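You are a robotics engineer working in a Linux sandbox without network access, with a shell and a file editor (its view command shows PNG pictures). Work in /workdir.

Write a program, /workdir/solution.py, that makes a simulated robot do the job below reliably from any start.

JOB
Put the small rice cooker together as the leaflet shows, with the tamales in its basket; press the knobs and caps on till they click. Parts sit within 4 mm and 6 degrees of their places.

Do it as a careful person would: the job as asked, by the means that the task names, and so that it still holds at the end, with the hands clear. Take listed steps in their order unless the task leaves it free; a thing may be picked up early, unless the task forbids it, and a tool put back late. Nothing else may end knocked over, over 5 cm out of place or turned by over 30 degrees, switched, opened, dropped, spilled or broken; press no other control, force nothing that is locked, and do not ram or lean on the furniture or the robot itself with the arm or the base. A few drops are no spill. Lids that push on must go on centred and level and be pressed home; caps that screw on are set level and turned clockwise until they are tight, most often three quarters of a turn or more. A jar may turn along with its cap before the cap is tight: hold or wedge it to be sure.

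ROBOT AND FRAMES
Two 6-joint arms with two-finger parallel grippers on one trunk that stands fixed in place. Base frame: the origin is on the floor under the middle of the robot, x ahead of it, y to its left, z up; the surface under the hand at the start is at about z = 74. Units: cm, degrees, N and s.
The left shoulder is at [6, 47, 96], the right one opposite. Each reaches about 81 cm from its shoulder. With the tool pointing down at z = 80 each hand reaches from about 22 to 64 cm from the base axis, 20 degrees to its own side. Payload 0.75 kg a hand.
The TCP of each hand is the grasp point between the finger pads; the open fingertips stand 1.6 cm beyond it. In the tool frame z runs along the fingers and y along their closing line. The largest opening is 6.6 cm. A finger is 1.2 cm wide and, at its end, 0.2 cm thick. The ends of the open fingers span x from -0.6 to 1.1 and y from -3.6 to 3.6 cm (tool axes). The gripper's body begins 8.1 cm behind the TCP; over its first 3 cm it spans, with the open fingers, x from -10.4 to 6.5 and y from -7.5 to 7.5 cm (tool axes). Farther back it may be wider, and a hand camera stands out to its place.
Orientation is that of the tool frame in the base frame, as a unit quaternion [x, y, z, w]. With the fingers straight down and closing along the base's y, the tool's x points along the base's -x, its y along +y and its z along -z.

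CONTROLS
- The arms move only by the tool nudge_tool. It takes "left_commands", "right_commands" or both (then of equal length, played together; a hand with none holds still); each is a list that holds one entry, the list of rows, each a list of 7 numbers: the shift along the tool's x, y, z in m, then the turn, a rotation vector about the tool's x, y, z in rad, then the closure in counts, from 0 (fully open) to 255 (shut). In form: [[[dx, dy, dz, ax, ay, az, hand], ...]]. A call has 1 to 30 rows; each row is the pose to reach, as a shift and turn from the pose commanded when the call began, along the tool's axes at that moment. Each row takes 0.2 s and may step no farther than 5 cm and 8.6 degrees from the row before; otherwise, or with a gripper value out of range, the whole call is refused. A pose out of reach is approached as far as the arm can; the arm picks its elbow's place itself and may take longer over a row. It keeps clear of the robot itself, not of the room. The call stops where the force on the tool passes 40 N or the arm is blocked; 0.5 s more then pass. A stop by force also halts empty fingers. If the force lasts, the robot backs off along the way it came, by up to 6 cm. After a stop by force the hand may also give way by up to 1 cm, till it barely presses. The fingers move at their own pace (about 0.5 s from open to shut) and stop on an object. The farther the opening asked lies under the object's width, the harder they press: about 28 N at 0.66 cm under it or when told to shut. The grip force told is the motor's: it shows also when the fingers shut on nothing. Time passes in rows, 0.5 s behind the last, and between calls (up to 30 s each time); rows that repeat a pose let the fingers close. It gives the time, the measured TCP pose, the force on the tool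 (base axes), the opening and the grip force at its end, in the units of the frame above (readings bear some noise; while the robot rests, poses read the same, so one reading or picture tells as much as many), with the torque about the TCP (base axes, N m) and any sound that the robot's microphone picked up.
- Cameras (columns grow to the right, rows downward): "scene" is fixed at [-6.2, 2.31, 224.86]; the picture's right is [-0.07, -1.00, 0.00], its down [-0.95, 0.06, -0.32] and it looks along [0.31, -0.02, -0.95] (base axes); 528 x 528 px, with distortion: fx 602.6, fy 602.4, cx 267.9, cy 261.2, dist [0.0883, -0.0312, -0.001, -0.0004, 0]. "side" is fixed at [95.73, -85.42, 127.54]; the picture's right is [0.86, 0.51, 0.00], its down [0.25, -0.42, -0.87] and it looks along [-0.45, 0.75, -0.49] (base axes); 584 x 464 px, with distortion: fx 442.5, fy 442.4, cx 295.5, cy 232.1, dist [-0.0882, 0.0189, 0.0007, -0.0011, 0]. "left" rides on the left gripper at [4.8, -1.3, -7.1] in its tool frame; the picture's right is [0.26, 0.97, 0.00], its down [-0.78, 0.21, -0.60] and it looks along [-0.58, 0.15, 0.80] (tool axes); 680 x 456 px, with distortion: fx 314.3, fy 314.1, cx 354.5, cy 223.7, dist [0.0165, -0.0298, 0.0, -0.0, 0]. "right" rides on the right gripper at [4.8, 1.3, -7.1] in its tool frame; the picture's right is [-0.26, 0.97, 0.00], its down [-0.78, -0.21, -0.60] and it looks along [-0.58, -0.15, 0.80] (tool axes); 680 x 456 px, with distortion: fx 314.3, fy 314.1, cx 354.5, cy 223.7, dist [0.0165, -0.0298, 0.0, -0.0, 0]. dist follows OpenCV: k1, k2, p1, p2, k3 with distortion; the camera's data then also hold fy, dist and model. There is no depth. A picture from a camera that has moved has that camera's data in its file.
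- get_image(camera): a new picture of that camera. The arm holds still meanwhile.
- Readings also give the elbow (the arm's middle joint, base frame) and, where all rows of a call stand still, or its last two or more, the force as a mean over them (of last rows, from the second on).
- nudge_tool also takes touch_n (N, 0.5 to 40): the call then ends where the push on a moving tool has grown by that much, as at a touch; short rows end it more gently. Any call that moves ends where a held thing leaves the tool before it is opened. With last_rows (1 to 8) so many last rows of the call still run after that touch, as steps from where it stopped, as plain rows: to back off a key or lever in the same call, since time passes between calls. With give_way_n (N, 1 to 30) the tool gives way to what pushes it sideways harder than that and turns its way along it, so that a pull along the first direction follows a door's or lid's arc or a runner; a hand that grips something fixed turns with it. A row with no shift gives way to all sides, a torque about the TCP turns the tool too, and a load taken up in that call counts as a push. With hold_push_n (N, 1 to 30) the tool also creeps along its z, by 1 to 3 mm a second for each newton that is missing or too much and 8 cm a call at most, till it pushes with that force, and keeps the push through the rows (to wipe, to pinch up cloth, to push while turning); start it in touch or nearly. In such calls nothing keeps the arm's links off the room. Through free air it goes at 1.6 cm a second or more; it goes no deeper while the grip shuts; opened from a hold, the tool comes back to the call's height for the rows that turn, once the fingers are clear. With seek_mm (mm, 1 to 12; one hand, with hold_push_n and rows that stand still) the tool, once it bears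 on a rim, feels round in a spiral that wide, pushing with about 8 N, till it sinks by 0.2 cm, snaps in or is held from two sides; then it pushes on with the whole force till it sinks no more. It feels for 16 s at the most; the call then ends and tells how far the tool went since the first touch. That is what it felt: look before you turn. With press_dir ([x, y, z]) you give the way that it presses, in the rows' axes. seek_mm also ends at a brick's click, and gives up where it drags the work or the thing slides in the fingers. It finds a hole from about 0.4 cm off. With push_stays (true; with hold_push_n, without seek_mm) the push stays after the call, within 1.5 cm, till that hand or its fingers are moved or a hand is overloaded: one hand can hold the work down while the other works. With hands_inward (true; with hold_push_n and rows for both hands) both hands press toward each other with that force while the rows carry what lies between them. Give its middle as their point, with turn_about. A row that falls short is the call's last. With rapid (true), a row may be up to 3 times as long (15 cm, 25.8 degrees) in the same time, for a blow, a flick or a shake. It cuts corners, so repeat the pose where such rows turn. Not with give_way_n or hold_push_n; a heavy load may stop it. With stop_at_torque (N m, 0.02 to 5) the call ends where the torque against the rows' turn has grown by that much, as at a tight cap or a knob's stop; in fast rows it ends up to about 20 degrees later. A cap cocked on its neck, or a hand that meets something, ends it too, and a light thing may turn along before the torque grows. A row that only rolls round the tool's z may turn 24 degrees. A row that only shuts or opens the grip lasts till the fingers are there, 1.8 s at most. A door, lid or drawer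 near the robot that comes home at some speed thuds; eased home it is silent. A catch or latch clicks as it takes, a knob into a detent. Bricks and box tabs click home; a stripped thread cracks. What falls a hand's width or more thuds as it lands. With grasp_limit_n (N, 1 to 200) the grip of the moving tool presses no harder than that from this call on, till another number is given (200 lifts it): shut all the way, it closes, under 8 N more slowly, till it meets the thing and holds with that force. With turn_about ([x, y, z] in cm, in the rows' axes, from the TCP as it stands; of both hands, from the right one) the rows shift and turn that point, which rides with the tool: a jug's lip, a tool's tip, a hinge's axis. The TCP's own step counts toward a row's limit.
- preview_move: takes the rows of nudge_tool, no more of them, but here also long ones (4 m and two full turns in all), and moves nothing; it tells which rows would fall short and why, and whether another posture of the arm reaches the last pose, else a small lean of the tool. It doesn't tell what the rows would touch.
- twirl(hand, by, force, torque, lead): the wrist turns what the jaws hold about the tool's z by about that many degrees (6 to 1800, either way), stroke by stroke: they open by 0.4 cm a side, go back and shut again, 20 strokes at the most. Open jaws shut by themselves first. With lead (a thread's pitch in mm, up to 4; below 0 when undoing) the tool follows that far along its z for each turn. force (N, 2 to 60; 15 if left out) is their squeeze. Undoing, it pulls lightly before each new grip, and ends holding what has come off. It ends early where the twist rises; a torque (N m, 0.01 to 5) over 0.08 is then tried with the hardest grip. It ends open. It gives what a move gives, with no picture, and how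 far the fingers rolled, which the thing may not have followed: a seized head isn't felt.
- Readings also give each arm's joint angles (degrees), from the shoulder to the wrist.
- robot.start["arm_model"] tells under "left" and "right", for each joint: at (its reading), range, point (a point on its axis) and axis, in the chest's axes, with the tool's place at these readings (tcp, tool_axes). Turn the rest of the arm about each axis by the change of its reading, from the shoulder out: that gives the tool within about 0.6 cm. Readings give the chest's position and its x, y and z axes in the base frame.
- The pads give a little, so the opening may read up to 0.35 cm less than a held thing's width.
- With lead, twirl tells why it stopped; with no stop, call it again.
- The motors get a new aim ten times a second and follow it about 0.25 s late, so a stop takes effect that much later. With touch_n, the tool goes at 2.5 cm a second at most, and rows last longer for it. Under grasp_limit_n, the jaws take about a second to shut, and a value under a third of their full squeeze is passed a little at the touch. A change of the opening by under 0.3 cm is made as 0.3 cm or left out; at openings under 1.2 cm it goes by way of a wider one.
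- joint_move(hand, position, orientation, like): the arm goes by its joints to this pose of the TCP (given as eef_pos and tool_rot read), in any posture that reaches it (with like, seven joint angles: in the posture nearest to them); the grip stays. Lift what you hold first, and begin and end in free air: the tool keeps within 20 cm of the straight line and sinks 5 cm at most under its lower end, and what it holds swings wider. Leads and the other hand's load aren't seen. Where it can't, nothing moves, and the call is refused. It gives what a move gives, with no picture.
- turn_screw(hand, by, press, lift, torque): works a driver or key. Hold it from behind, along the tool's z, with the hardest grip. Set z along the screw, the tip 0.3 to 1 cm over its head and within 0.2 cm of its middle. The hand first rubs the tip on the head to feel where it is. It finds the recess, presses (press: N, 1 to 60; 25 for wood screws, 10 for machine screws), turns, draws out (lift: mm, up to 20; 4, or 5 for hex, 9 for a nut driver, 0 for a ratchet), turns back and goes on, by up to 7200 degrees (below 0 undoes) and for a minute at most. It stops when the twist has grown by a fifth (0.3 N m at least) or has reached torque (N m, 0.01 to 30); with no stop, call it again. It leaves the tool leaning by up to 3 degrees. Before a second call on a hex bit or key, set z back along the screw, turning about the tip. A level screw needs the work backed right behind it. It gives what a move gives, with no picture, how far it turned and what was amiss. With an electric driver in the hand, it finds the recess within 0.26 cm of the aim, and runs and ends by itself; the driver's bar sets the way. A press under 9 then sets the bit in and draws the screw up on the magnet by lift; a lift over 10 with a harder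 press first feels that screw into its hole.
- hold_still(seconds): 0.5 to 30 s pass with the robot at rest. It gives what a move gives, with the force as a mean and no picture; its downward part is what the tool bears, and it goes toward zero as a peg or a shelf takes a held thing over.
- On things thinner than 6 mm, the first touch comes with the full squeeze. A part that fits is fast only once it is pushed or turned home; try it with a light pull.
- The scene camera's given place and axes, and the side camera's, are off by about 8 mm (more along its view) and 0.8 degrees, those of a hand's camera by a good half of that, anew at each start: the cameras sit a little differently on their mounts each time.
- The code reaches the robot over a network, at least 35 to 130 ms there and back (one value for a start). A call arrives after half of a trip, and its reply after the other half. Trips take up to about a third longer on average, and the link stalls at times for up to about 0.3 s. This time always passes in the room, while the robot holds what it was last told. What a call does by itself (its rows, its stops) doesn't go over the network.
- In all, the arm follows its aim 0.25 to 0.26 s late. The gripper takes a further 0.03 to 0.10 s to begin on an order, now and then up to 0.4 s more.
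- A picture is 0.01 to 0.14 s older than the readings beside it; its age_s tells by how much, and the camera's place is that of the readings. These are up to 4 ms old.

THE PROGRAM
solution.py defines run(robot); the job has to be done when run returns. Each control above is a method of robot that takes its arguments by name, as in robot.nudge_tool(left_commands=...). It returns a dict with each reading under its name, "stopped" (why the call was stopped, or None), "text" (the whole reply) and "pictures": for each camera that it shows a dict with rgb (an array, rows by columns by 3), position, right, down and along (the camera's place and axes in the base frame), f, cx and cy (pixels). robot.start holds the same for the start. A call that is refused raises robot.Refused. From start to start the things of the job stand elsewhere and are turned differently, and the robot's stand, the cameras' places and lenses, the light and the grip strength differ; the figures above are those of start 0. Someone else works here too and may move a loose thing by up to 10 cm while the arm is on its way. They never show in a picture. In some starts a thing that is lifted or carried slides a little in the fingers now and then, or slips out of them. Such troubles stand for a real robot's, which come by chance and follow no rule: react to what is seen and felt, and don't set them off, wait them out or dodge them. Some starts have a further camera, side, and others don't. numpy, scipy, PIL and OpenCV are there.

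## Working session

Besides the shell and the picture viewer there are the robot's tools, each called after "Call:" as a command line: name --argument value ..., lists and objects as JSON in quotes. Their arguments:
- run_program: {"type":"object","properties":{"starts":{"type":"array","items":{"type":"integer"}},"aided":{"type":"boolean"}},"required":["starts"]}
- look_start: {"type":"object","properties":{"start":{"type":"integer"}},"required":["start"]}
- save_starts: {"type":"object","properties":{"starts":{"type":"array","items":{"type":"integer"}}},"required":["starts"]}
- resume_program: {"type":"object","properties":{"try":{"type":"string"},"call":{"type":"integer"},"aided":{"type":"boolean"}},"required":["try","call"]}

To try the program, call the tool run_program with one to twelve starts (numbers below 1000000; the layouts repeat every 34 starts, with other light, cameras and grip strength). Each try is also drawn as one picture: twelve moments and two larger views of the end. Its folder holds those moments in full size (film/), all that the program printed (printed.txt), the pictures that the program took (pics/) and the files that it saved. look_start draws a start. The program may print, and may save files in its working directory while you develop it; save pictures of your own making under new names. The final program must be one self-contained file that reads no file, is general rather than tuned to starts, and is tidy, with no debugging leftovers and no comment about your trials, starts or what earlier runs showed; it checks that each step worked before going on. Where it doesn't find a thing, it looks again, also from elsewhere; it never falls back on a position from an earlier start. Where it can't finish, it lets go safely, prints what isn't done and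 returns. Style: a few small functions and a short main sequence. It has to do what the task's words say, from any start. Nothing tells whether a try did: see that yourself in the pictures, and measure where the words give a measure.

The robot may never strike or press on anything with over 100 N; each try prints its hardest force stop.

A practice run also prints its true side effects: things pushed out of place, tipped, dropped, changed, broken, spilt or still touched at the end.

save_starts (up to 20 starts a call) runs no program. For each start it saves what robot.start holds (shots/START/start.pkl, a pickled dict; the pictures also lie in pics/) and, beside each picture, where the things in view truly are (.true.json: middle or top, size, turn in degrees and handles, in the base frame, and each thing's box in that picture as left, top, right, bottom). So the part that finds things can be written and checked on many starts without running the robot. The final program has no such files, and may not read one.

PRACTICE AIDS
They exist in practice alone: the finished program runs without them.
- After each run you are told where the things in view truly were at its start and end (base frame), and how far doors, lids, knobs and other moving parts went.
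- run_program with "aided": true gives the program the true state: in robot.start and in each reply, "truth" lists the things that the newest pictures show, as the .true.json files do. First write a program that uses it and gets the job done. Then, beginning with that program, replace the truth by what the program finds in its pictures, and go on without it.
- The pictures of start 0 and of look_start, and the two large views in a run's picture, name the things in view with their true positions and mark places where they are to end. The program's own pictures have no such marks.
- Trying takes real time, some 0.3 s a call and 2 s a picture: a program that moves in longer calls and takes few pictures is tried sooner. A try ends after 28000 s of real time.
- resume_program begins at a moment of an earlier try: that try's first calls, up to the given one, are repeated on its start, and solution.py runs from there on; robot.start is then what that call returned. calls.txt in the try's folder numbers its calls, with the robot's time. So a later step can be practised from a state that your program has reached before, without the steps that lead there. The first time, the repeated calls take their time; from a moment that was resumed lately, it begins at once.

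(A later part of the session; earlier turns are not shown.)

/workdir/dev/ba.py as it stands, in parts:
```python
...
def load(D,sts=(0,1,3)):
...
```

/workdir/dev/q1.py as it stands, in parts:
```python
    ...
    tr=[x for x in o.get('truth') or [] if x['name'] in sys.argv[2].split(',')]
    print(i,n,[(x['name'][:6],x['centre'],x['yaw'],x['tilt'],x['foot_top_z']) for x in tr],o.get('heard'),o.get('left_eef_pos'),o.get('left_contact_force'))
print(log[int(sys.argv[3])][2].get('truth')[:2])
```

```bash
cd /workdir; cat src/h_cell.py; cat dev/dbg.py dev/rec.py dev/off.py dev/score.py dev/p3.py dev/p5.py build.py
```

```text
# ---------------------------------------------------------------- the robot at its table

# Spots for the left hand (mirrored for the right): x, y, z, azimuth and tilt.
REST, TUCKED = (22, 28, 106, -45, 0), (7, 19, 104, -88, 0)
TOUR = ((34, 20, 102, -45, 10), (20, 16, 102, -20, 0), (38, 6, 103, -10, 15), (45, 22, 104, -85, 15),
        (52, 42, 102, -40, 0), (36, 48, 101, -80, 10), (22, 46, 101, 0, 0))
SURE, FAIR = 0.4, 0.3


def spot(arm, x, y, z, azimuth, tilt):
    return joint_angles(inv(arm.shoulder) @ frame((x, y * arm.side, z), pointing(azimuth * arm.side, tilt)))


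class Cell:
    """The two arms, the things on the table and the belief that ties them together."""

    def __init__(self, robot):
        self.robot, self.belief, self.things, self.lost = robot, Belief(), [], set()
        self.wood, self.homes = None, []
        self.arms = [Arm(robot, self.belief, name) for name in ("left", "right")]
        self.overhead = self.belief.doubt(Node(camera_pose(robot.start["pictures"]["scene"])), spread(1, 0.8))
        self.random = np.random.default_rng(0)

    def named(self, name):
        return [thing for thing in self.things if thing.name == name]

    def others(self, thing):
        return [other for other in self.things if other is not thing]

    def partner(self, arm):
        return self.arms[arm is self.arms[0]]

    def clearance(self, arm, q):
        """For stacks of joint angles: how far the arm and its load keep from everything."""
        centres, radii = arm.balls(q, arm.opening)
        if arm.held:
            skin = arm.held.shape.edges[arm.held.shape.edges[:, 9] < 1][::2]
            points = apply(arm.pose_at(q) @ inv(arm.tool.pose) @ arm.held.pose, skin[:, :3])
            centres, radii = np.concatenate([centres, points], 1), np.r_[radii, skin[:, 9]]
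        partner, sizes = self.partner(arm).balls(self.partner(arm).q, WIDEST)
        apart = np.linalg.norm(centres[:, :, None] - partner[sizes > 1.5], axis=3) - sizes[sizes > 1.5] - radii[:, None]
        return np.minimum(gaps(centres, radii, self.others(arm.held)), apart.min((1, 2)) - 3)

    def travel(self, arm, goal):
        """Takes the arm to these joint angles, round whatever is in the way."""
        if not np.isfinite(goal).all():
            raise Trouble(f"the {arm.name} arm cannot reach there")
        if np.abs(goal - arm.q).max() > 2:
            way = route(arm, goal, functools.partial(self.clearance, arm))
            if way is None:
                raise Trouble(f"the {arm.name} arm has no clear way")
            for stop in way:
                arm.go([stop])

    def withdraw(self, arm):
        self.travel(arm, spot(arm, *REST))

    def picture(self, arm=None):
        name = arm.name if arm else "scene"
        return self.robot.get_image(camera=name)["pictures"][name]

    def align(self, arm, pictures):
        """Fits the camera's mount to the fingers, which stand out dark and sharp in the mean of its pictures."""
        mean = np.float32(np.mean([picture["rgb"] for picture in pictures], 0))
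        view = View({**pictures[0], "rgb": mean}, arm.camera)
        fingers = Thing("fingers", np.eye(4), arm.tool, finger_edges(arm.opening))
        points, _, normals, _ = view.outline(fingers, [])
        shifts = np.array(list(itertools.product(np.arange(-1.2, 1.21, 0.1), np.arange(-1.2, 1.21, 0.1), np.arange(-1.8, 1.81, 0.1))))
        pixels = view.project(points - (shifts @ arm.tool.pose[:3, :3].T)[:, None])
        steps = np.abs(sample(mean, pixels + 3 * normals) - sample(mean, pixels - 3 * normals)).sum((1, 2))
        arm.camera.local = shifted(arm.camera.local, shifts[steps.argmax()])
        for _ in range(4):
            self.belief.fit([view], [fingers], [], (4, 2))

    def view(self, arm=None, picture=None):
        """A picture, a new one if none is given, from a hand or from overhead, less the arms."""
        view = View(picture or self.picture(arm), arm.camera if arm else self.overhead)
        for seen in self.arms:
            if seen is arm:
                view.free = view.without([apply(arm.tool.pose, hull) for hull in finger_hulls(arm.opening)], 5)
            else:
                view.cover(*seen.balls(seen.q, seen.opening))
        return view

    def register(self, view):
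        """Corrects the arm's model from one picture of known things, however far off it still is."""
        belief, things, before, outcomes = self.belief, self.things, self.belief.save(), []
        belief.follow([view])
        amounts = {thing: view.outline(thing, things)[3].sum() for thing in things if thing.name in BIG}
        seen = sorted((thing for thing in amounts if amounts[thing] > 30), key=lambda thing: -amounts[thing])
        for first in range(len(seen)):
            for thing in seen[first:] + seen[:first]:
                belief.lock(view, thing, things)
            belief.fit([view], seen, things, (10, 6, 3, 2))
            shares, sizes = np.array([view.support(thing, things) for thing in seen]).T
            outcomes.append((shares @ sizes / (sizes.sum() + 8), belief.save()))
            belief.restore(before)
            if outcomes[-1][0] > 0.55:
                break
        share, state = max(outcomes, key=lambda outcome: outcome[0], default=(0, before))
        belief.restore(state if share > 0.42 else before)
        belief.follow([view])
        return share > 0.42

    def discover(self, name, views, least, slack=0.3, **where):
        """Adds the thing to the known ones if the views show it."""
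        thing, score = find(name, views, self.things, **where)
        note("find", name, round(score, 2))  # DBG
        if score > least:
            self.things.append(thing)
            self.put(thing, thing.pose, slack)
        return score > least

    def put(self, thing, pose, slack=0.3):
        """Takes the thing to rest on the table in about this pose; a small one that seems level is level."""
        tilt = looseness(thing.name)[0] / 2
        if tilt > 1.9 and pose[2, 2] > np.cos(np.radians(4.5)):
            pose, tilt = upright(pose[:3, 3], heading(pose[:3, 0])), 0.5
        thing.parent, thing.local = None, pose
        self.attach(thing, None, spread((slack, slack, 0.2), (tilt, tilt, 3)))
        self.lost.discard(thing)

    def survey(self):
        """Calibrates the arms against the big parts on a tour of the table, and finds everything in its pictures."""
        belief, shots = self.belief, []
        for arm in self.arms:
            arm.go([spot(arm, *REST)])
            arm.go([spot(arm, *TUCKED)])
        overhead = self.view()
        for name in BIG:
            self.discover(name, [overhead], SURE, 5)
        belief.fit([overhead], self.things, self.things, (3, 2))
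        for arm in self.arms:
            tour = []
            for place in (REST, *TOUR, REST):
                arm.go([spot(arm, *place)])
                tour += [(arm.q, self.picture(arm))] if place in TOUR else []
            self.align(arm, [picture for _, picture in tour])
            now = arm.q
            for q, picture in tour:
                arm.stand(q)
                view = self.view(arm, picture)
                shots.append((arm, q, view, self.register(view)))
            arm.stand(now)
        for name in BIG:
            if not self.named(name):
                self.discover(name, [view for *_, view, good in shots if good], SURE)
        for arm, q, view, _ in shots:
            now = arm.q
            arm.stand(q)
            self.register(view)
            arm.stand(now)
        belief.fit([overhead], self.things, self.things, (3, 2))
        views = [overhead] + [view for *_, view, _ in shots]
        self.discover("leaflet", views, FAIR, area=((64, -36), (86, 50)), everywhere=True)
        for name in (*KINDS, "tamale", "tamale"):
            if name == "tamale" or name != "leaflet" and not self.named(name):
                self.discover(name, views, SURE if name in FIXTURES else FAIR)
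        masks = [view.without([apply(t.pose, hull) for t in self.things for hull in t.shape.hulls()], 2) for view in views]
        self.homes = [thing.pose[:3, 3] for thing in self.things if thing.pose[2, 2] > 0.9999 and thing.name not in FIXTURES]
        self.wood = colour_maps(views, masks, ((-0.1, 0, -0.05), (0.6, 0.12, 0.15)), table_grid(1), [0])

    def track(self, views, thing, node, tries=1):
        """Fits the thing in the views, from several starts within the node's doubt. Tells how well it fits."""
        belief, before, outcomes = self.belief, self.belief.save(), []
        for attempt in range(tries):
            if attempt:
                slot = belief.slots[node]
                node.correct(self.random.multivariate_normal(np.zeros(6), belief.cov[slot, slot]))
            if attempt != 1:
                for view in views:
                    belief.lock(view, thing, self.things)
            belief.fit(views, [thing], self.things, (12, 7, 4, 2.5))
            outcomes.append((max(agreement([view], thing, self.things) for view in views), belief.save()))
            belief.restore(before)
            if outcomes[-1][0] > 0.5:
                break
        share, state = max(outcomes, key=lambda outcome: outcome[0])
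        belief.restore(state if share > FAIR else before)
        belief.follow(views)
        return share

    def refresh(self, views):
        """Fits everything that the views show near where it is believed to be."""
        for thing in self.things:
            if thing.parent is None:
                self.belief.doubt(thing, spread((0.03, 0.03, 0.005), (0.02, 0.02, 0.1 * (KINDS[thing.name].period > 0))), 1)
        self.belief.follow(views)
        seen = [thing for thing in self.things
                if thing.name != "leaflet" and max(view.support(thing, self.things, 4)[0] for view in views) > SURE]
        self.belief.fit(views, seen, self.things, (6, 3, 2))

    def attach(self, thing, parent, deviations):
        """From now on the thing moves with this node."""
        thing.local = inv(parent.pose) @ thing.pose if parent else thing.pose
        thing.parent = parent
        self.belief.doubt(thing, deviations * ([1] * 5 + [KINDS[thing.name].period > 0]) + 1e-3)

    def search(self, thing):
        """Finds a thing that is not where it was, from more and more places."""
        last, views, known = thing.pose[:3, 3], [], self.others(thing)
        stops = sorted(itertools.product(self.arms, TOUR), key=lambda stop: np.linalg.norm(
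            apply(stop[0].pose_at(spot(stop[0], *stop[1])), (-10, 0, 25))[:2] - last[:2]))
        for count, (arm, place) in enumerate(stops, 1):
            with contextlib.suppress(Trouble):
                self.withdraw(self.partner(arm))
                self.travel(arm, spot(arm, *place))
                views.append(self.view(arm))
                self.refresh(views[-1:])
            if count in (2, 4, 8, len(stops)) and views:
                area = (np.maximum(last[:2] - 14, WHOLE_TABLE[0]), last[:2] + 14) if count < 8 else WHOLE_TABLE
                found, score = find(thing.name, views, [other for other in known if not other.rides_on(thing)], area)
                note("search", thing.name, count, round(score, 2))  # DBG
                if score > (SURE if count < len(stops) else FAIR):
                    self.things = [*known, thing]
                    return self.put(thing, found.pose)
        raise Trouble(f"the {thing.name} is nowhere to be seen")

    def rests(self, part):
        """Poses in which the part can be put down on a level, free place for a new grasp; its own place first."""
        others, grid, options = self.others(part), table_grid(1), []
        wood, seen = self.wood[..., 0] / (self.wood[..., 1] + 1e-6), self.wood[..., 1] > 0.005
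        for stance in stances(part.name):
            if stance.odds < 1 and part.pose[2, 2] > 0.7 or stance.odds == 1 and part.name in TOP_HEAVY:
                continue
            disc = cv2.getStructuringElement(cv2.MORPH_ELLIPSE, (2 * int(stance.length + 2) + 1,) * 2)
            bare, mat = (cv2.erode(np.uint8(zone & seen), disc) > 0 for zone in (wood > 0.45, wood < 0.25))
            grid[..., 2] = TABLE + 0.4 * mat
            places = np.vstack([grid[::3, ::3][((bare | mat) & (grid[..., 0] > 31 + stance.length / 2))[::3, ::3]], *self.homes])
            rim = turn(EZ, ROUND) @ EX * stance.length
            places = places[gaps(places[:, None] + np.vstack([rim, rim / 2, 0 * EZ]) + 2 * EZ, 0.5, others, 0) > 1.5]
            away = np.linalg.norm(places[:, None, :2] - [(35, 0), part.pose[:2, 3]], axis=2)
            order = np.where(away[:, 1] < 1, 0, away[:, 0])
            yaws = range(0, 360, 30 if KINDS[part.name].period or stance.odds < 1 else 60)
            options += [(order[i], [upright(places[i], yaw) @ stance.pose for yaw in yaws]) for i in np.argsort(order)[:40]]
        return [pose for _, poses in sorted(options, key=lambda option: option[0]) for pose in poses]
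NAMES={'small cooker body':'body','small inner pot':'pot','steamer basket':'basket','rice paddle':'paddle'}
STATE={'robot':None,'n':0,'truth':[]}
def note(*a):
    r=STATE['robot']; print('[%d]'%(len(r.log)-1+STATE.get('base',0) if r else 0),*a)
def dbg_draw(view,things,focus):
    im=view.rgb[:,:,::-1].copy(); im[view.free==0]=im[view.free==0]//4*3+np.uint8([40,0,0])
    for t in things:
        _,px,n,w=view.outline(t,things)
        for p,ww in zip(px,w): cv2.circle(im,tuple(np.int32(p*16)),12,(255,0,255) if t is focus else (0,255,255),-1,cv2.LINE_AA,4)
    return im[::-1,::-1]
def true_of(thing):
    L=STATE['robot'].log; c=apply(thing.pose,(0,0,KINDS[thing.name].height/2 if thing.name!='inner lid' else 2.6))
    for n,k,o,t in L[::-1]:
        m=[x for x in o.get('truth') or [] if NAMES.get(x['name'],x['name'])==thing.name]
        if m:
            x=min(m,key=lambda x:np.linalg.norm(c-x['centre'])); p=np.array(x['centre'])
            if thing.name=='body': p=p+turn(EZ,x['yaw'])@[.15,2.7,0]
            return p,c,x
    return None,c,None
def check(tag,cell,part,share,views,step=None):
    p,c,x=true_of(part); s=''
    if step:
        o,t,y=misfit(part,seat(cell.things,step)); s+=' off %s t%.1f y%.1f'%(o,t,y)
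    if p is not None and views:
        ref=cell.named(step.base if step else 'body')[0]; pb,cb,xb=true_of(ref)
        if pb is not None: s+=' | err %s T%.0f'%((c-cb)-(p-pb),x['tilt'])+(' z%.1f'%(x['foot_top_z'][0]-xb['foot_top_z'][0]) if step else '')
    if part.parent and part.parent is not cell.named('body')[0]:
        w=twist_between(frame(PAD),part.parent.local); s+=' hand %s %s'%(w[:3],np.degrees(w[3:]).round(1))
    note(tag,part.name,'%.2f'%share,s)
    if views:
        STATE['n']=len(STATE['robot'].log)-1+STATE.get('base',0)
        cv2.imwrite('d%03d_%s.jpg'%(STATE['n'],tag),np.hstack([dbg_draw(v,cell.things,part) for v in views if v.rgb.shape[0]==456]))
def checkpoint(cell,name,extra=None):
    r=cell.robot; cell.robot=None; keep=[a.reply for a in cell.arms]
    for a in cell.arms: a.robot=None; a.reply={k:v for k,v in a.reply.items() if k!='pictures'}
    import io
    class P(pickle.Pickler):
        def persistent_id(s,o):
            if isinstance(o,type) and o.__name__ in('Cell','Arm','Joints','Node','Thing','Belief'): return ('c',o.__name__)
            if isinstance(o,Shape): return ('s',[k for k,v in SHAPES.items() if v is o][0])
    with open('ck_%s.pkl'%name,'wb') as f: P(f).dump((cell,len(r.log)-1+STATE.get('base',0),extra))
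    cell.robot=r
    for a in cell.arms: a.robot=r
    note('checkpoint',name,'t=%.0f'%max(a.reply['t'] for a in cell.arms))
def restore(path,robot):
    class U(pickle.Unpickler):
        def persistent_load(s,i): return globals()[i[1]] if i[0]=='c' else SHAPES[i[1]]
    cell,STATE['base'],extra=U(open(path,'rb')).load(); cell.robot=robot
    for a in cell.arms: a.robot=robot
    return cell,extra
import pickle, time, traceback
np.set_printoptions(precision=2,suppress=True,linewidth=200)
class Rec:
    def __init__(s,robot):
        s.r=robot; s.start=robot.start; s.Refused=robot.Refused; s.log=[('start',{},robot.start,None)]; s.tag=None
    def __getattr__(s,name):
        def f(**k):
            o=getattr(s.r,name)(**k); s.log.append((name,k,dict(o),s.tag)); return o
        return f
    def save(s):
        for n,k,o,t in s.log:
            if n!='start' and o.get('pictures'):
                o['pictures']={c:{**p,'rgb':cv2.imencode('.png',p['rgb'])[1]} for c,p in o['pictures'].items()}
        pickle.dump(s.log,open('log.pkl','wb'))
def load_log(path):
    log=pickle.load(open(path,'rb'))
    for n,k,o,t in log:
        if n!='start' and o.get('pictures'):
            for p in o['pictures'].values(): p['rgb']=cv2.imdecode(p['rgb'],1)
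    return log
"""offline helpers"""
from sol import *
from mont import mont
import glob,sys
NAMES={'small cooker body':'body','small inner pot':'pot','steamer basket':'basket','rice paddle':'paddle'}
def truth_things(tr):
    out=[]
    for t in tr:
        n=NAMES.get(t['name'],t['name']); R=turn(EZ,t['yaw']); p=np.array(t['centre'])-EZ*t['size'][2]/2
        if t['tilt']==0: p[2]=t['foot_top_z'][0]
        if n=='body': p=p+R@[.15,2.7,0]
        th=Thing(n,frame(p,R)); th.tilt=t['tilt']; th.raw=t; out.append(th)
    return out
def all_truth(log):
    T={}
    for n,k,o,t in log:
        for x in o.get('truth') or []:
            if not any(y['name']==x['name'] and np.linalg.norm(np.subtract(x['centre'],y['centre']))<1 for y in T.values()): T[len(T)]=x
    return truth_things(T.values())
def draw(view,things,others=None,s=1):
    im=view.rgb[:,:,::-1].copy(); im[view.free==0]=im[view.free==0]//2+np.uint8([40,0,0])
    im=cv2.resize(im,None,fx=s,fy=s,interpolation=cv2.INTER_CUBIC)
    for t in things:
        _,px,n,w=view.outline(t,things if others is None else others)
        for p,ww in zip(px,w): cv2.circle(im,tuple(np.int32(((p+.5)*s-.5)*16)),10*s+4,(255,0,255) if ww==1 else (0,255,255),-1,cv2.LINE_AA,4)
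    return im
class Stub:
    def __init__(s,log): s.start=log[0][2]
def shots(log,tags=('tour',)):
    out=[]
    for n,k,o,t in log:
        if n=='nudge_tool': last=o
        if n=='get_image' and t in tags:
            h=k['camera']; s=1 if h=='left' else -1
            q=joint_angles(inv(frame((6,47*s,96)))@frame(last[h+'_eef_pos'],Rotation.from_quat(last[h+'_tool_rot']).as_matrix()))
            out.append((h,q,last[h+'_opening'],o['pictures'][h]))
    return out
class Replay:
    def __init__(s,log): s.start=log[0][2]; s.all=log; s.i=0; s.log=log[:1]
    def __getattr__(s,name):
        def f(**k):
            s.i+=1; assert s.all[s.i][0]==name,(s.i,name); s.log=s.all[:s.i+1]; return s.all[s.i][2]
        return f
def pictures(log):
    """index, hand, q, opening, picture, truth"""
    out=[]
    for i,(n,k,o,t) in enumerate(log):
        if n!='get_image': last=o
        elif k['camera']!='scene':
            h=k['camera']; s=1 if h=='left' else -1
            qs={g:joint_angles(inv(frame(np.add(log[0][2]['chest position'],(6,47*(1 if g=='left' else -1),0))))@frame(last[g+'_eef_pos'],Rotation.from_quat(last[g+'_tool_rot']).as_matrix())) for g in('left','right')}
            out.append((i,h,qs,last,o['pictures'][h],o.get('truth')))
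    return out
def refcell(run):
    log=load_log('/workdir/runs/%s/log.pkl'%run); ref=Cell(Stub(log))
    for a,(o,b,c) in zip(ref.arms,pickle.load(open('/workdir/runs/%s/ref.pkl'%run,'rb'))):
        a.joints.offsets,a.base.local,a.camera.local=o,b,c
        for n in (a.joints,a.base,a.camera): ref.belief.doubt(n,np.ones(6)*1e-4)
    return ref,{p[0]:p for p in pictures(log)}
def refview(ref,p):
    i,h,qs,last,pic,tr=p
    for a in ref.arms: a.reply=last; a.stand(qs[a.name]); a.tool.local=np.eye(4); ref.belief.doubt(a.tool,spread(0.04,0.1))
    ref.things=truth_things([x for x in tr if NAMES.get(x['name'],x['name']) in SHAPES])
    return ref.view(ref.arms[h=='right'],pic)
"""true errors of the parts against their bases, from an aided log: score.py RUN [trace start name]"""
import sys,glob,pickle,numpy as np
N={'small cooker body':'body','small inner pot':'pot','steamer basket':'basket','rice paddle':'paddle'}
def rot(a): a=np.radians(a); return np.array([[np.cos(a),-np.sin(a),0],[np.sin(a),np.cos(a),0],[0,0,1]])
def wrap(a,p): return (a+p/2)%p-p/2
# centre offsets in the base's frame
P={'timer knob':('body',(-2.6,-12.9,-.8),0),'button cap':('body',(2.6,-12.9,-.9),0),'pot':('body',(0,0,3.0),0),'basket':('pot',(0,0,6.4),180),'tamale':('basket',(0,4.24,-.1),180),
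'inner lid':('basket',(0,0,4.4),0),'outer lid':('inner lid',(0,0,-.4),360),'float valve':('outer lid',(-5.5,0,.5),0),'vent cap':('outer lid',(5.5,0,1.3),0),'lid knob':('inner lid',(0,0,2.7),0),
'paddle holder':('body',(9.3,-8.4,1.2),0),'drip cup':('body',(-9.3,-8.4,1.9),0),'paddle':('paddle holder',(0,0,6.0),180)}
def errors(T):
    """T: name -> list of truth"""
    out={}; b=T['body'][0]
    for n,(base,off,per) in P.items():
        if n not in T or base not in T: continue
        B=T[base][0]; c=np.array(B['centre'])+(rot(b['yaw'])@[.15,2.7,0] if base=='body' else 0); yaw=B['yaw'] if base in('basket','outer lid') else b['yaw']
        for x in T[n]:
            d=rot(yaw).T@(x['centre']-c); k=n
            if n=='tamale': l=int(np.clip(round(d[1]/4.24),-1,1)); d=d-np.array(off)*[1,l,1]; k='tamale%d'%l
            else: d=d-off
            if np.linalg.norm(d)<2.5: out[k]=(d,wrap(x['yaw']-yaw-47.9*(n=='paddle'),per) if per else 0,x['tilt'])
    return out
def states(log):
    T={}
    for i,(n,k,o,t) in enumerate(log):
        now={}
        for x in o.get('truth') or []: now.setdefault(N.get(x['name'],x['name']),[]).append(x)
        T.update(now); yield i,T,now
if __name__=='__main__':
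  for run in sorted(glob.glob('/workdir/runs/%s_start%s'%(sys.argv[1],sys.argv[2] if len(sys.argv)>2 else '*'))):
    log=pickle.load(open(run+'/log.pkl','rb')); E={}; last=None
    for i,T,now in states(log):
        if 'body' not in T: continue
        e={k:v for k,v in errors(T).items() if k.rstrip('-01') in now and P[k.rstrip('-01')][0] in now}; E.update(e)
        if len(sys.argv)>3:
            s=' '.join('%s(%.1f %.1f %.1f|%d T%d)'%(k[:2]+k[-2:],*v[0],v[1],v[2]) for k,v in e.items() if k.rstrip('-01') in sys.argv[3].split(','))
            if s and s!=last: print(i,s); last=s
    print(run.split('start')[1].ljust(4),len(E),' '.join('%s %.1f%s%s'%(k[:2]+k[-1],10*np.linalg.norm(v[0]),'/%d'%v[1] if abs(v[1])>2.5 else '','/T%d'%v[2] if v[2]>1 else '') for k,v in E.items() if np.linalg.norm(v[0])>.25 or abs(v[1])>2.5 or v[2]>1))
"""offline: plans and routes on the true layouts, with an ideal arm"""
from p1 import *
import sol
sol.note=lambda *a:None
def ideal(i):
    c=Cell(R); c.things=things_of(i)
    for t in c.things:
        if t.tilt>45:
            st=stances(t.name)[1]; t.local=upright((*t.raw['centre'][:2],t.raw['foot_top_z'][0]),0)@st.pose
    c.things.append(Thing('leaflet',frame((max(67,c.named('body')[0].pose[0,3]+18),22,74),turn(EY,28.6))))
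    c.wood=np.ones(table_grid(1).shape[:2]+(2,),np.float32)
    for a in c.arms:
        a.joints.read=spot(a,*REST); a.reply=dict(a.reply)
        def go(path,pace=1,a=a): a.joints.read=path[-1]; a.n=getattr(a,'n',0)+1
        a.go=go
    return c
def sim(i):
    c=ideal(i); out=[]; t0=time.time()
    for step in STEPS:
        ps=[t for t in c.named(step.name) if t.parent is None]
        if not ps:
            out.append(step.name+'?'); c.things.append(Thing(step.name,seat(c.things,step))); continue
        part=ps[0]; s=step.name[:2]+step.name[-1]+':'
        try:
          for k in range(3):
            goal=seat(c.things,step); lift=4.5 if part.name=='paddle' else 2
            m=plan(c.arms,part,lift,[(goal@p,x) for p,x in variants(step)],step.clear+HOVER,c.others(part),c.rests(part)); a=m.arm
            s+='%s%.1f'%(a.name[0].upper(),m.cost)+('' if m.final else '>')
            c.withdraw(c.partner(a)); a.reply[a.name+'_opening']=min(6.59,HOLDS[part.name].width+HOLDS[part.name].room)
            c.travel(a,a.solve(part.pose@m.grasp@frame(-BACK_OFF*EZ))); a.move(part.pose@m.grasp)
            a.held,a.grasp=part,m.grasp; c.attach(part,a.pinch,spread(.1,1)); a.move(shifted(a.tool.pose,lift*EZ))
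            c.travel(a,a.solve(tool_goal(a,m.target,step.clear+HOVER if m.final else 2)))
            if m.final:
                try: watch(c,c.partner(a))
                except Trouble: s+='(nowatch)'
            a.move(tool_goal(a,m.target)); a.held=None; c.attach(part,c.named('body')[0] if m.final else None,spread(.1,1)); a.move(a.tool.pose@frame(-BACK_OFF*EZ))
            if m.final: break
        except Trouble as e:
            s+=' FAIL(%s)'%e
            for a in c.arms: a.held=None; a.joints.read=spot(a,*REST)
        part.parent,part.local=None,seat(c.things,step); c.attach(part,c.named('body')[0],spread(.1,1)); out.append(s)
    print(i,' '.join(out),'moves',sum(a.n for a in c.arms),'%.0fs'%(time.time()-t0),flush=True)
if __name__=='__main__':
    for i in sys.argv[1:]: sim(int(i))
"""why a plan fails, from a checkpoint: p5.py run ck name"""
from off import *
import sol
def load_ck(run,ck):
    log=load_log('/workdir/runs/%s/log.pkl'%run); r=Stub(log); r.log=[0]; sol.STATE['robot']=r
    return restore('/workdir/runs/%s/ck_%s.pkl'%(run,ck),r)[0],log
def why(c,part):
    name=part.name; G,_=grasps(name); print(name,part.pose[:3,3])
    for a in c.arms:
        T=part.pose@G; ok=np.isfinite(strain(a.solve(T))+strain(a.solve(shifted(T,2*EZ))))&(T[:,2,2]<-.2)
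        if not ok.any(): print('  ',a.name,'no IK'); continue
        cen,r=a.balls(a.solve(T[ok]),HOLDS[name].width+HOLDS[name].room); r-=.2*(r<.3); fl=min(lowest(name,part.pose),74.4)
        g=np.array([gaps(cen,r,[],fl)]+[gaps(cen,r,[t],0) for t in c.things]); b=g.min(0).argmax()
        print('  ',a.name,ok.sum(),'best',g[:,b].min().round(2),(['room']+[t.name for t in c.things])[g[:,b].argmin()],'az',heading(T[ok][b,:3,2]).round(),'tilt',angle(T[ok][b,:3,2],-EZ).round(),'direct',np.isfinite(grasp_costs(a,name,part.pose,G,2,c.others(part))).sum())
if __name__=='__main__':
    c,log=load_ck(sys.argv[1],sys.argv[2]); step=STEPS[int(sys.argv[2])]
    for t in c.things: print(t.name,t.pose[:3,3].round(1),angle(t.pose[:3,2],EZ).round(),end='; ')
    print()
    for p in c.named(step.name):
        if p.parent is None: why(c,p)
    G,_=grasps(step.name)
    for a in c.arms: print('place',a.name,min((x+grasp_costs(a,step.name,seat(c.things,step)@v,G,step.clear+HOVER,c.things)).min() for v,x in variants(step)))
"""build.py [extra dev files...] -> solution.py ; with -m writes dev/sol.py (module for offline use)"""
import sys,glob
args=sys.argv[1:]; out='/workdir/solution.py'
if args and args[0]=='-m': out='/workdir/dev/sol.py'; args=args[1:]
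files=sorted(glob.glob('/workdir/src/*.py'))+['/workdir/dev/'+a for a in args]
open(out,'w').write('\n\n'.join(open(f).read().rstrip('\n')+'\n' for f in files))
```

```bash
cd /workdir; ls runs/013_start19 | head -120 | tr '\n' ' '; echo; cd dev; OMP_NUM_THREADS=1 python score.py 013; cat mont.py lg.sh
```

```text
calls.txt ck_0.pkl ck_1.pkl ck_2.pkl ck_3.pkl ck_4.pkl ck_5.pkl ck_6.pkl ck_7.pkl d040_pick.jpg d043_pick.jpg d046_held.jpg d049_held.jpg d049_over.jpg d051_held.jpg d051_over.jpg d060_placed.jpg d064_pick.jpg d066_pick.jpg d069_held.jpg d073_held.jpg d073_over.jpg d075_held.jpg d075_over.jpg d087_placed.jpg d091_pick.jpg d094_pick.jpg d097_held.jpg d102_held.jpg d102_over.jpg d105_held.jpg d105_over.jpg d114_placed.jpg d118_pick.jpg d120_pick.jpg d123_held.jpg d127_held.jpg d127_over.jpg d130_held.jpg d130_over.jpg d139_placed.jpg d144_pick.jpg d146_pick.jpg d149_held.jpg d154_held.jpg d154_over.jpg d157_held.jpg d157_over.jpg d167_placed.jpg d171_pick.jpg d173_pick.jpg d176_held.jpg d182_held.jpg d182_over.jpg d185_held.jpg d185_over.jpg d192_placed.jpg d197_pick.jpg d199_pick.jpg d203_held.jpg d209_held.jpg d209_over.jpg d212_held.jpg d212_over.jpg d218_placed.jpg d223_pick.jpg d232_pick.jpg d234_pick.jpg d237_held.jpg d242_held.jpg d242_over.jpg d245_held.jpg d245_over.jpg d251_placed.jpg film film.png log.pkl pics printed.txt solution.py 
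11   15 pot 3.1 bat 1.4/-5 ta1 3.6 ta0 4.5/3
18   10 ta1 4.1 ta1 4.2
19   7 pot 2.6 bat 1.4/4 ta1 3.8 ta1 1.4/-4 ta0 2.2/-4
21   15 ta1 3.5 ta1 2.8 oud 0.0/3
23   5 ta1 3.0
29   15 ta1 2.8 ta1 4.5 ind 3.5/T2 oud 1.0/T2 fle 1.4/T2 vep 1.4/T2 lib 1.4/T2
30   15 pot 2.7 ta1 2.8
33   15 pot 3.0 ta1 5.5
5    6 bat 12.2/3/T2 ta1 2.4/T3 ta1 2.2/T3
9    15 ta1 4.0 oud 0.0/4
import sys,cv2,numpy as np
def mont(files,out,cols=2,rot=False,scale=1):
    ims=[]
    for f in files:
        im=cv2.imread(f) if isinstance(f,str) else f
        if rot: im=im[::-1,::-1].copy()
        if scale!=1: im=cv2.resize(im,None,fx=scale,fy=scale,interpolation=cv2.INTER_CUBIC if scale>1 else cv2.INTER_AREA)
        if isinstance(f,str): cv2.putText(im,f.split('/')[-1],(5,15),0,.5,(0,255,255),1)
        ims.append(im)
    H=max(i.shape[0] for i in ims); W=max(i.shape[1] for i in ims)
    ims=[np.pad(i,((0,H-i.shape[0]),(0,W-i.shape[1]),(0,0))) for i in ims]
    while len(ims)%cols: ims.append(ims[0]*0)
    cv2.imwrite(out,np.vstack([np.hstack(ims[i:i+cols]) for i in range(0,len(ims),cols)]))
if __name__=='__main__':
    mont(sys.argv[4:],'/workdir/v/a.png',int(sys.argv[1]),bool(int(sys.argv[2])),float(sys.argv[3]))
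#!/bin/bash
# lg.sh run from to
grep -v '^$' runs/$1/printed.txt | awk -v a=$2 -v b=$3 '{n=substr($1,2,length($1)-2)+0; if(n>=a&&n<=b)print}' | sed -E 's/ +/ /g; s/\[ /[/g; s/ \]/]/g' | cut -c1-${4:-170}
```

```bash
cd /workdir; grep -n "tamale" runs/013_start19/printed.txt | cut -c1-170 | head -50
```

```text
17:[37] find tamale 0.65
20:[37] find tamale 0.59
21:[37] find tamale 0.4
93:[167] plan tamale left 2.36 True tilt 35.0 lean 7.0 0.1
94:[171] pick tamale 0.60  | err [ 0.3  -0.32  0.04] T0
95:[173] pick tamale 0.52  | err [ 0.24 -0.28 -0.05] T0
97:[176] held tamale 0.56  | err [ 0.15 -0.38 -0.18] T0 hand [-0.02 -0.    0.04] [ 0.4 -0.2  0.6]
98:[182] held tamale 0.60  | err [ 0.07 -0.23  0.02] T8 hand [-0.03 -0.01  0.06] [ 0.4 -0.4  0.8]
99:[182] over tamale 0.60  off [ 0.28 -0.42  3.14] t7.2 y-0.4 | err [ 0.13 -0.29  0.17] T8 z3.9 hand [-0.03 -0.01  0.06] [ 0.4 -0.4  0.8]
100:[185] held tamale 0.51  | err [ 0.09 -0.09  0.04] T8 hand [-0.03 -0.01  0.08] [ 0.4 -0.4  0.8]
101:[185] over tamale 0.56  off [-0.05  0.18  1.84] t7.4 y-0.0 | err [ 0.13 -0.15  0.17] T8 z2.6 hand [-0.03 -0.01  0.08] [ 0.4 -0.4  0.8]
102:[188] down tamale 0.00  off [0.04 0.15 0.07] t7.3 y0.1 hand [-0.03 -0.01  0.08] [ 0.4 -0.4  0.8]
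103:[192] placed tamale 0.47  off [ 0.09  0.11 -0.28] t0.6 y-0.1 | err [ 0.23 -0.69 -0.33] T0 z1.2
105:[192] plan tamale left 1.77 True tilt 25.0 lean 0.0 0.0
106:[197] pick tamale 0.64  | err [ 0.33  0.17 -0.07] T0
107:[199] pick tamale 0.57  | err [ 0.25  0.16 -0.06] T0
109:[203] held tamale 0.59  | err [ 0.2   0.01 -0.23] T0 hand [-0.04  0.01  0.09] [ 0.3 -1.4  0.6]
110:[209] held tamale 0.61  | err [-0.    0.05 -0.07] T1 hand [-0.02 -0.01  0.11] [ 0.7 -1.6  0.7]
111:[209] over tamale 0.64  off [ 0.35 -0.21  3.27] t0.6 y-0.1 | err [-0.18  0.07  0.03] T1 z4.3 hand [-0.02 -0.01  0.11] [ 0.7 -1.6  0.7]
112:[212] held tamale 0.62  | err [ 0.13 -0.01 -0.06] T1 hand [-0.02 -0.01  0.12] [ 0.8 -1.8  0.7]
113:[212] over tamale 0.57  off [-0.07  0.09  1.58] t0.1 y0.2 | err [-0.07 -0.    0.05] T1 z2.6 hand [-0.02 -0.01  0.12] [ 0.8 -1.8  0.7]
114:[214] down tamale 0.00  off [ 0.05 -0.05 -0.03] t0.3 y-0.2 hand [-0.02 -0.01  0.12] [ 0.8 -1.8  0.7]
115:[218] placed tamale 0.69  off [-0.16  0.02  0.11] t0.3 y-0.4 | err [-0.03  0.28 -0.03] T0 z1.2
117:[218] plan tamale left 2.87 True tilt 30.0 lean 0.0 0.5
118:[223] pick tamale 0.23  | err [ 0.55  0.31 -0.33] T20
119:[223] TROUBLE the tamale is not where it was
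120:[229] search tamale 2 0.41
121:[229] plan tamale left 2.69 True tilt 35.0 lean 0.0 0.5
122:[232] pick tamale 0.47  | err [ 0.08  0.19 -0.04] T20
123:[234] pick tamale 0.46  | err [-0.14  0.11 -0.14] T20
125:[237] held tamale 0.50  | err [-0.13  0.03 -0.18] T17 hand [-0.07  0.01  0.02] [-0.5 -0.9  0.3]
126:[242] held tamale 0.49  | err [ 0.11  0.27 -0.02] T19 hand [-0.11  0.02  0.11] [-0.7 -1.3  0.5]
127:[242] over tamale 0.65  off [0.16 0.09 3.47] t1.1 y-0.2 | err [-0.07  0.26  0.07] T19 z4.1 hand [-0.11  0.02  0.11] [-0.7 -1.3  0.5]
128:[245] held tamale 0.45  | err [ 0.16  0.24 -0.13] T18 hand [-0.1   0.01  0.15] [-1.2 -1.3  0.8]
129:[245] over tamale 0.62  off [0.   0.25 2.35] t0.6 y0.1 | err [-0.    0.22 -0.05] T18 z3.1 hand [-0.1   0.01  0.15] [-1.2 -1.3  0.8]
130:[247] down tamale 0.00  off [-0.02  0.06  0.56] t0.3 y0.1 hand [-0.1   0.01  0.15] [-1.2 -1.3  0.8]
131:[251] placed tamale 0.64  off [ 0.02  0.2  -0.1 ] t1.3 y-0.4 | err [ 0.    0.1  -0.19] T0 z1.2
```

```bash
cd /workdir; mkdir -p v; python dev/mont.py 1 0 1 runs/013_start19/d185_over.jpg runs/013_start19/d218_placed.jpg runs/013_start19/d245_over.jpg
```

```text
(no output)
```

View /workdir/v/a.png

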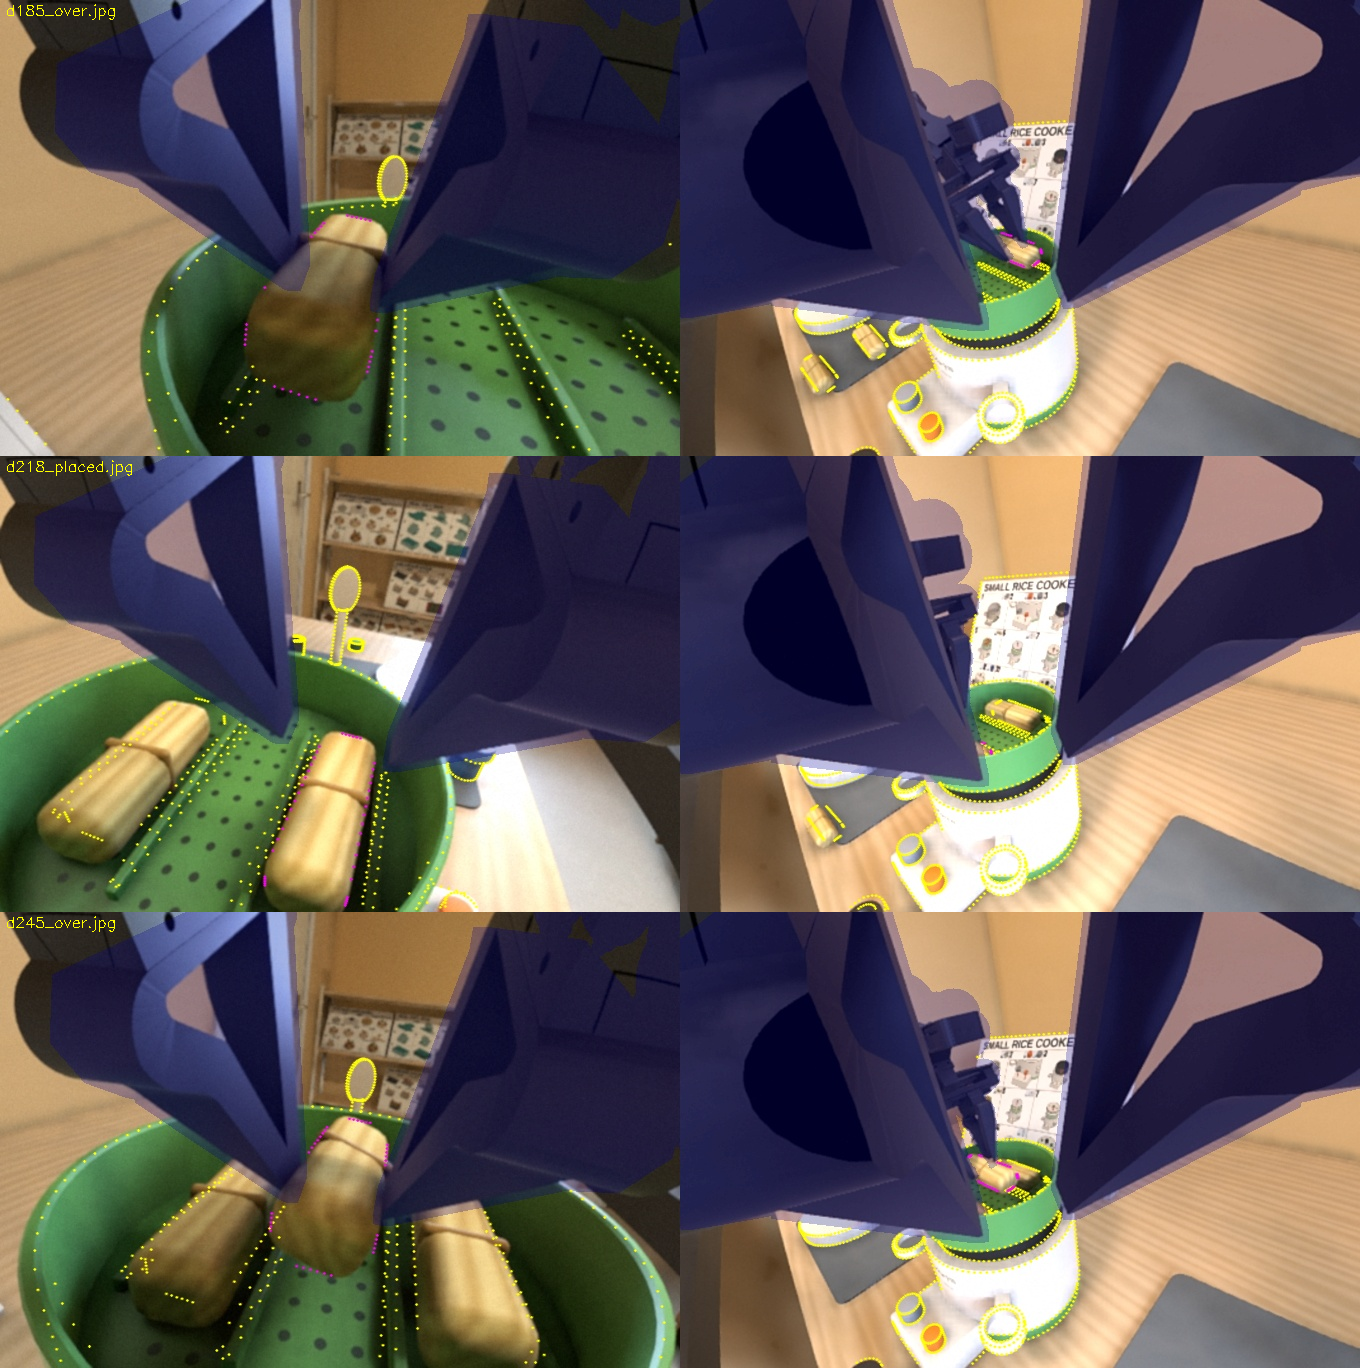

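```bash
cd /workdir; python dev/mont.py 2 0 1.5 start0/pics/000_scene.png start0/pics/000_side.png; cat start0/pics/000_scene.json | head -c 1500; ls shots/0 shots/0/pics; python -c "
import json;d=json.load(open('shots/0/pics/000_scene.true.json'));print(json.dumps(d)[:1500])"
```

```text
{"position": [-6.2, 2.31, 224.86], "right": [-0.0659, -0.9978, 0.0], "down": [-0.9469, 0.0625, -0.3153], "along": [0.3146, -0.0208, -0.949], "f": 602.6, "cx": 267.9, "cy": 261.2, "fy": 602.4, "dist": [0.0883, -0.0312, -0.001, -0.0004, 0], "model": "radial", "age_s": 0.116}shots/0:
pics
start.pkl

shots/0/pics:
000_left.json
000_left.png
000_left.true.json
000_right.json
000_right.png
000_right.true.json
000_scene.json
000_scene.png
000_scene.true.json
000_side.json
000_side.png
000_side.true.json
{"time_s": 0.0, "things": [{"name": "small cooker body", "centre": [49.1, -0.1, 79.7], "size": [23.1, 24.6, 11.5], "yaw": -90.0, "tilt": 0, "foot_top_z": [74.0, 85.5], "box": [214, 184, 306, 289]}, {"name": "small inner pot", "centre": [55.4, 22.0, 79.1], "size": [15.1, 15.1, 9.4], "yaw": -90.0, "tilt": 0, "foot_top_z": [74.4, 83.8], "box": [138, 187, 203, 247]}, {"name": "steamer basket", "centre": [60.3, -22.9, 76.9], "size": [16.8, 16.8, 5.0], "yaw": 95.0, "tilt": 0, "foot_top_z": [74.4, 79.4], "box": [308, 162, 373, 225]}, {"name": "tamale", "centre": [30.8, 21.5, 75.5], "size": [8.0, 2.8, 2.3], "yaw": -170.0, "tilt": 6, "foot_top_z": [73.9, 77.1], "box": [171, 301, 188, 333]}, {"name": "tamale", "centre": [53.5, 47.7, 75.4], "size": [8.0, 2.8, 2.3], "yaw": 60.0, "tilt": 3, "foot_top_z": [74.0, 76.8], "box": [61, 232, 92, 251]}, {"name": "tamale", "centre": [42.1, 26.2, 75.5], "size": [8.0, 2.8, 2.3], "yaw": -180.0, "tilt": 0, "foot_top_z": [74.4, 76.7], "box": [153, 260, 166, 291]}, {"name":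 "inner lid", "centre": [36.1, -39.0, 77.0], "size": [16.8, 16.8, 5.2], "yaw": 38.0, "tilt": 0, "foot_top_z": [74.4, 79.6], "box": [380, 247, 447, 309]}, {"name": "outer lid", "centre": [35.6, 39.6, 76.3], "size": [17.9, 17.9, 4.0], "yaw": 6.0, "tilt": 2, "foot_top_z": [73.9, 78.8], "box": [74, 275, 143, 341]}, {"name": "float valve", "centre": [64.6, 36.8, 75.3], "size": [1.6, 1.6, 2.7], "yaw": -113.0, "tilt": 0, "foot_top_z": [74.0, 76.7], "box": [114, 195, 121, 204]}, {"name": "dri
```

View /workdir/v/a.png

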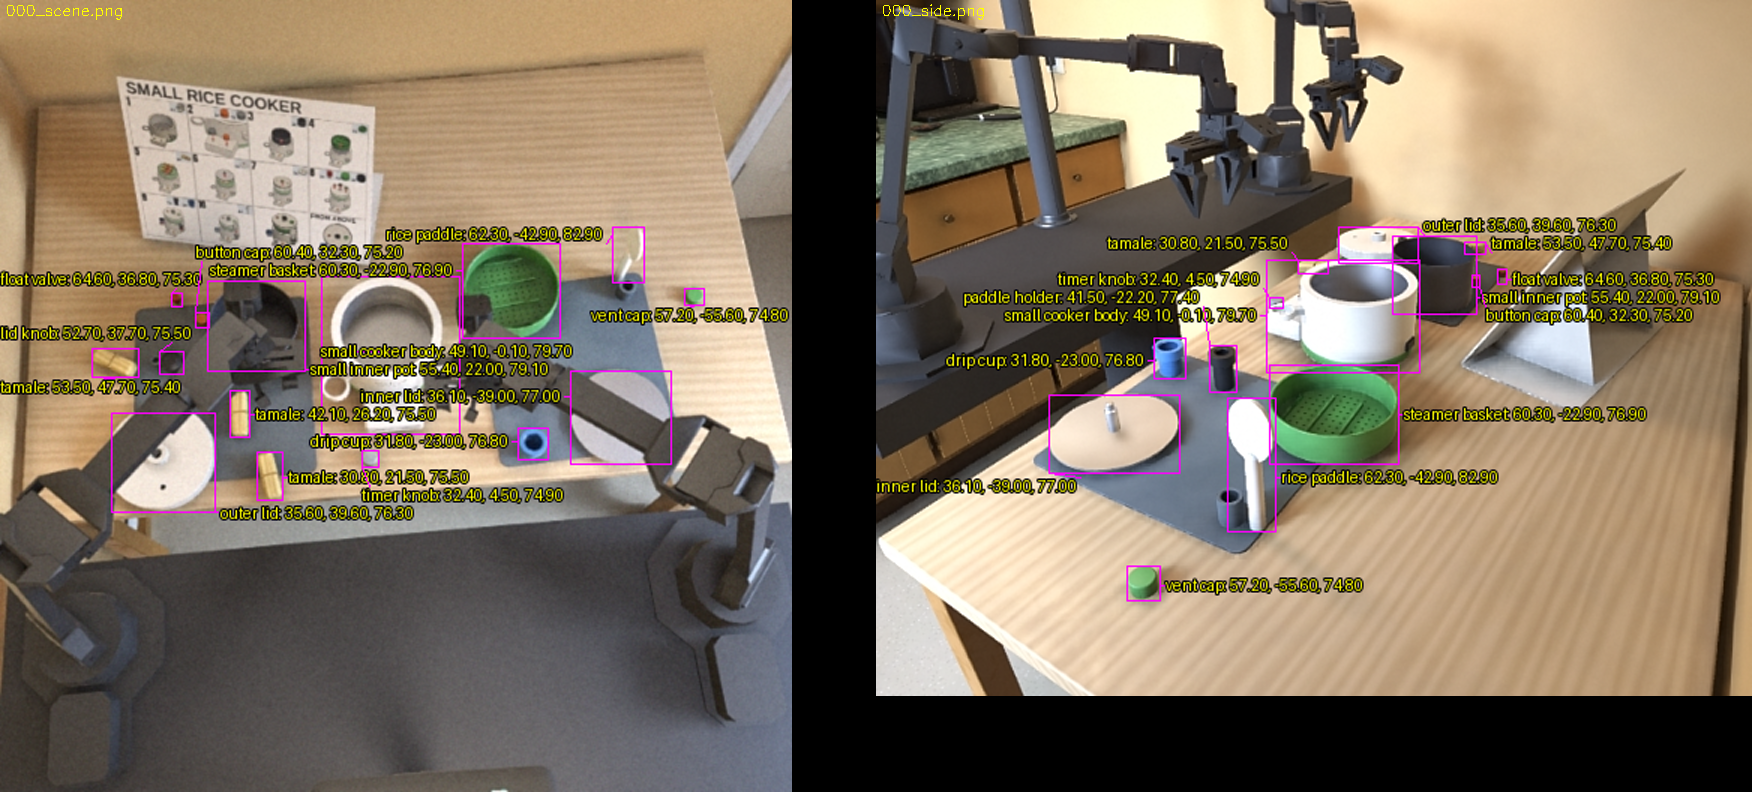

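```bash
cd /workdir/dev; cat > q7.py <<'E'
"""things that moved while no hand held them: q7.py RUNGLOB"""
import sys,glob,pickle,numpy as np
for run in sorted(glob.glob('/workdir/runs/%s'%sys.argv[1])):
    try: log=pickle.load(open(run+'/log.pkl','rb'))
    except Exception: continue
    T={}; out=[]
    for i,(n,k,o,t) in enumerate(log):
        if 'left_eef_pos' in o: last=o
        now={}
        for x in o.get('truth') or []: now.setdefault(x['name'],[]).append(x)
        for name,xs in now.items():
            for x in xs:
                if name in T and (name!='tamale' or len(T[name][1])==len(xs)):
                    y=min(T[name][1],key=lambda y:np.linalg.norm(np.subtract(y['centre'],x['centre']))); d=np.linalg.norm(np.subtract(y['centre'],x['centre']))
                    h=min(np.linalg.norm(np.subtract(last[s+'_eef_pos'],x['centre'])) for s in('left','right'))
                    if d>1 and x['foot_top_z'][0]<75 and y['foot_top_z'][0]<75 and name not in('x',): out.append('%d-%d %s %s->%s T%d hand %.0f'%(T[name][0],i,name,y['centre'],x['centre'],x['tilt'],h))
            T[name]=(i,xs)
    print(run.split('/')[-1],len(log),*out,sep='\n   ')
E
python q7.py '01[23]_*'
```

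```text
012_start0
   627
   503-504 vent cap [33.8, -8.3, 75.7]->[34.3, -8.5, 74.8] T0 hand 1
012_start1
   405
012_start18
   280
   220-221 inner lid [37.6, -29.7, 77.0]->[44.3, -27.8, 77.0] T0 hand 8
012_start5
   76
012_start8
   421
   209-210 inner lid [39.7, -39.3, 77.0]->[40.0, -30.5, 77.0] T0 hand 13
012_start9
   431
   184-185 steamer basket [76.3, -35.1, 76.5]->[75.9, -34.9, 77.5] T2 hand 8
013_start11
   453
013_start18
   314
   288-289 vent cap [76.3, -33.1, 74.8]->[82.8, -29.8, 74.8] T0 hand 12
013_start19
   270
013_start21
   443
013_start23
   180
013_start29
   432
013_start30
   440
013_start33
   560
013_start5
   315
   213-214 tamale [29.5, 18.1, 75.1]->[28.4, 18.5, 75.1] T0 hand 31
   213-214 tamale [29.5, 18.1, 75.1]->[43.3, 23.4, 75.8] T90 hand 31
   213-214 tamale [29.5, 18.1, 75.1]->[28.6, 9.3, 75.1] T180 hand 33
013_start9
   430
```

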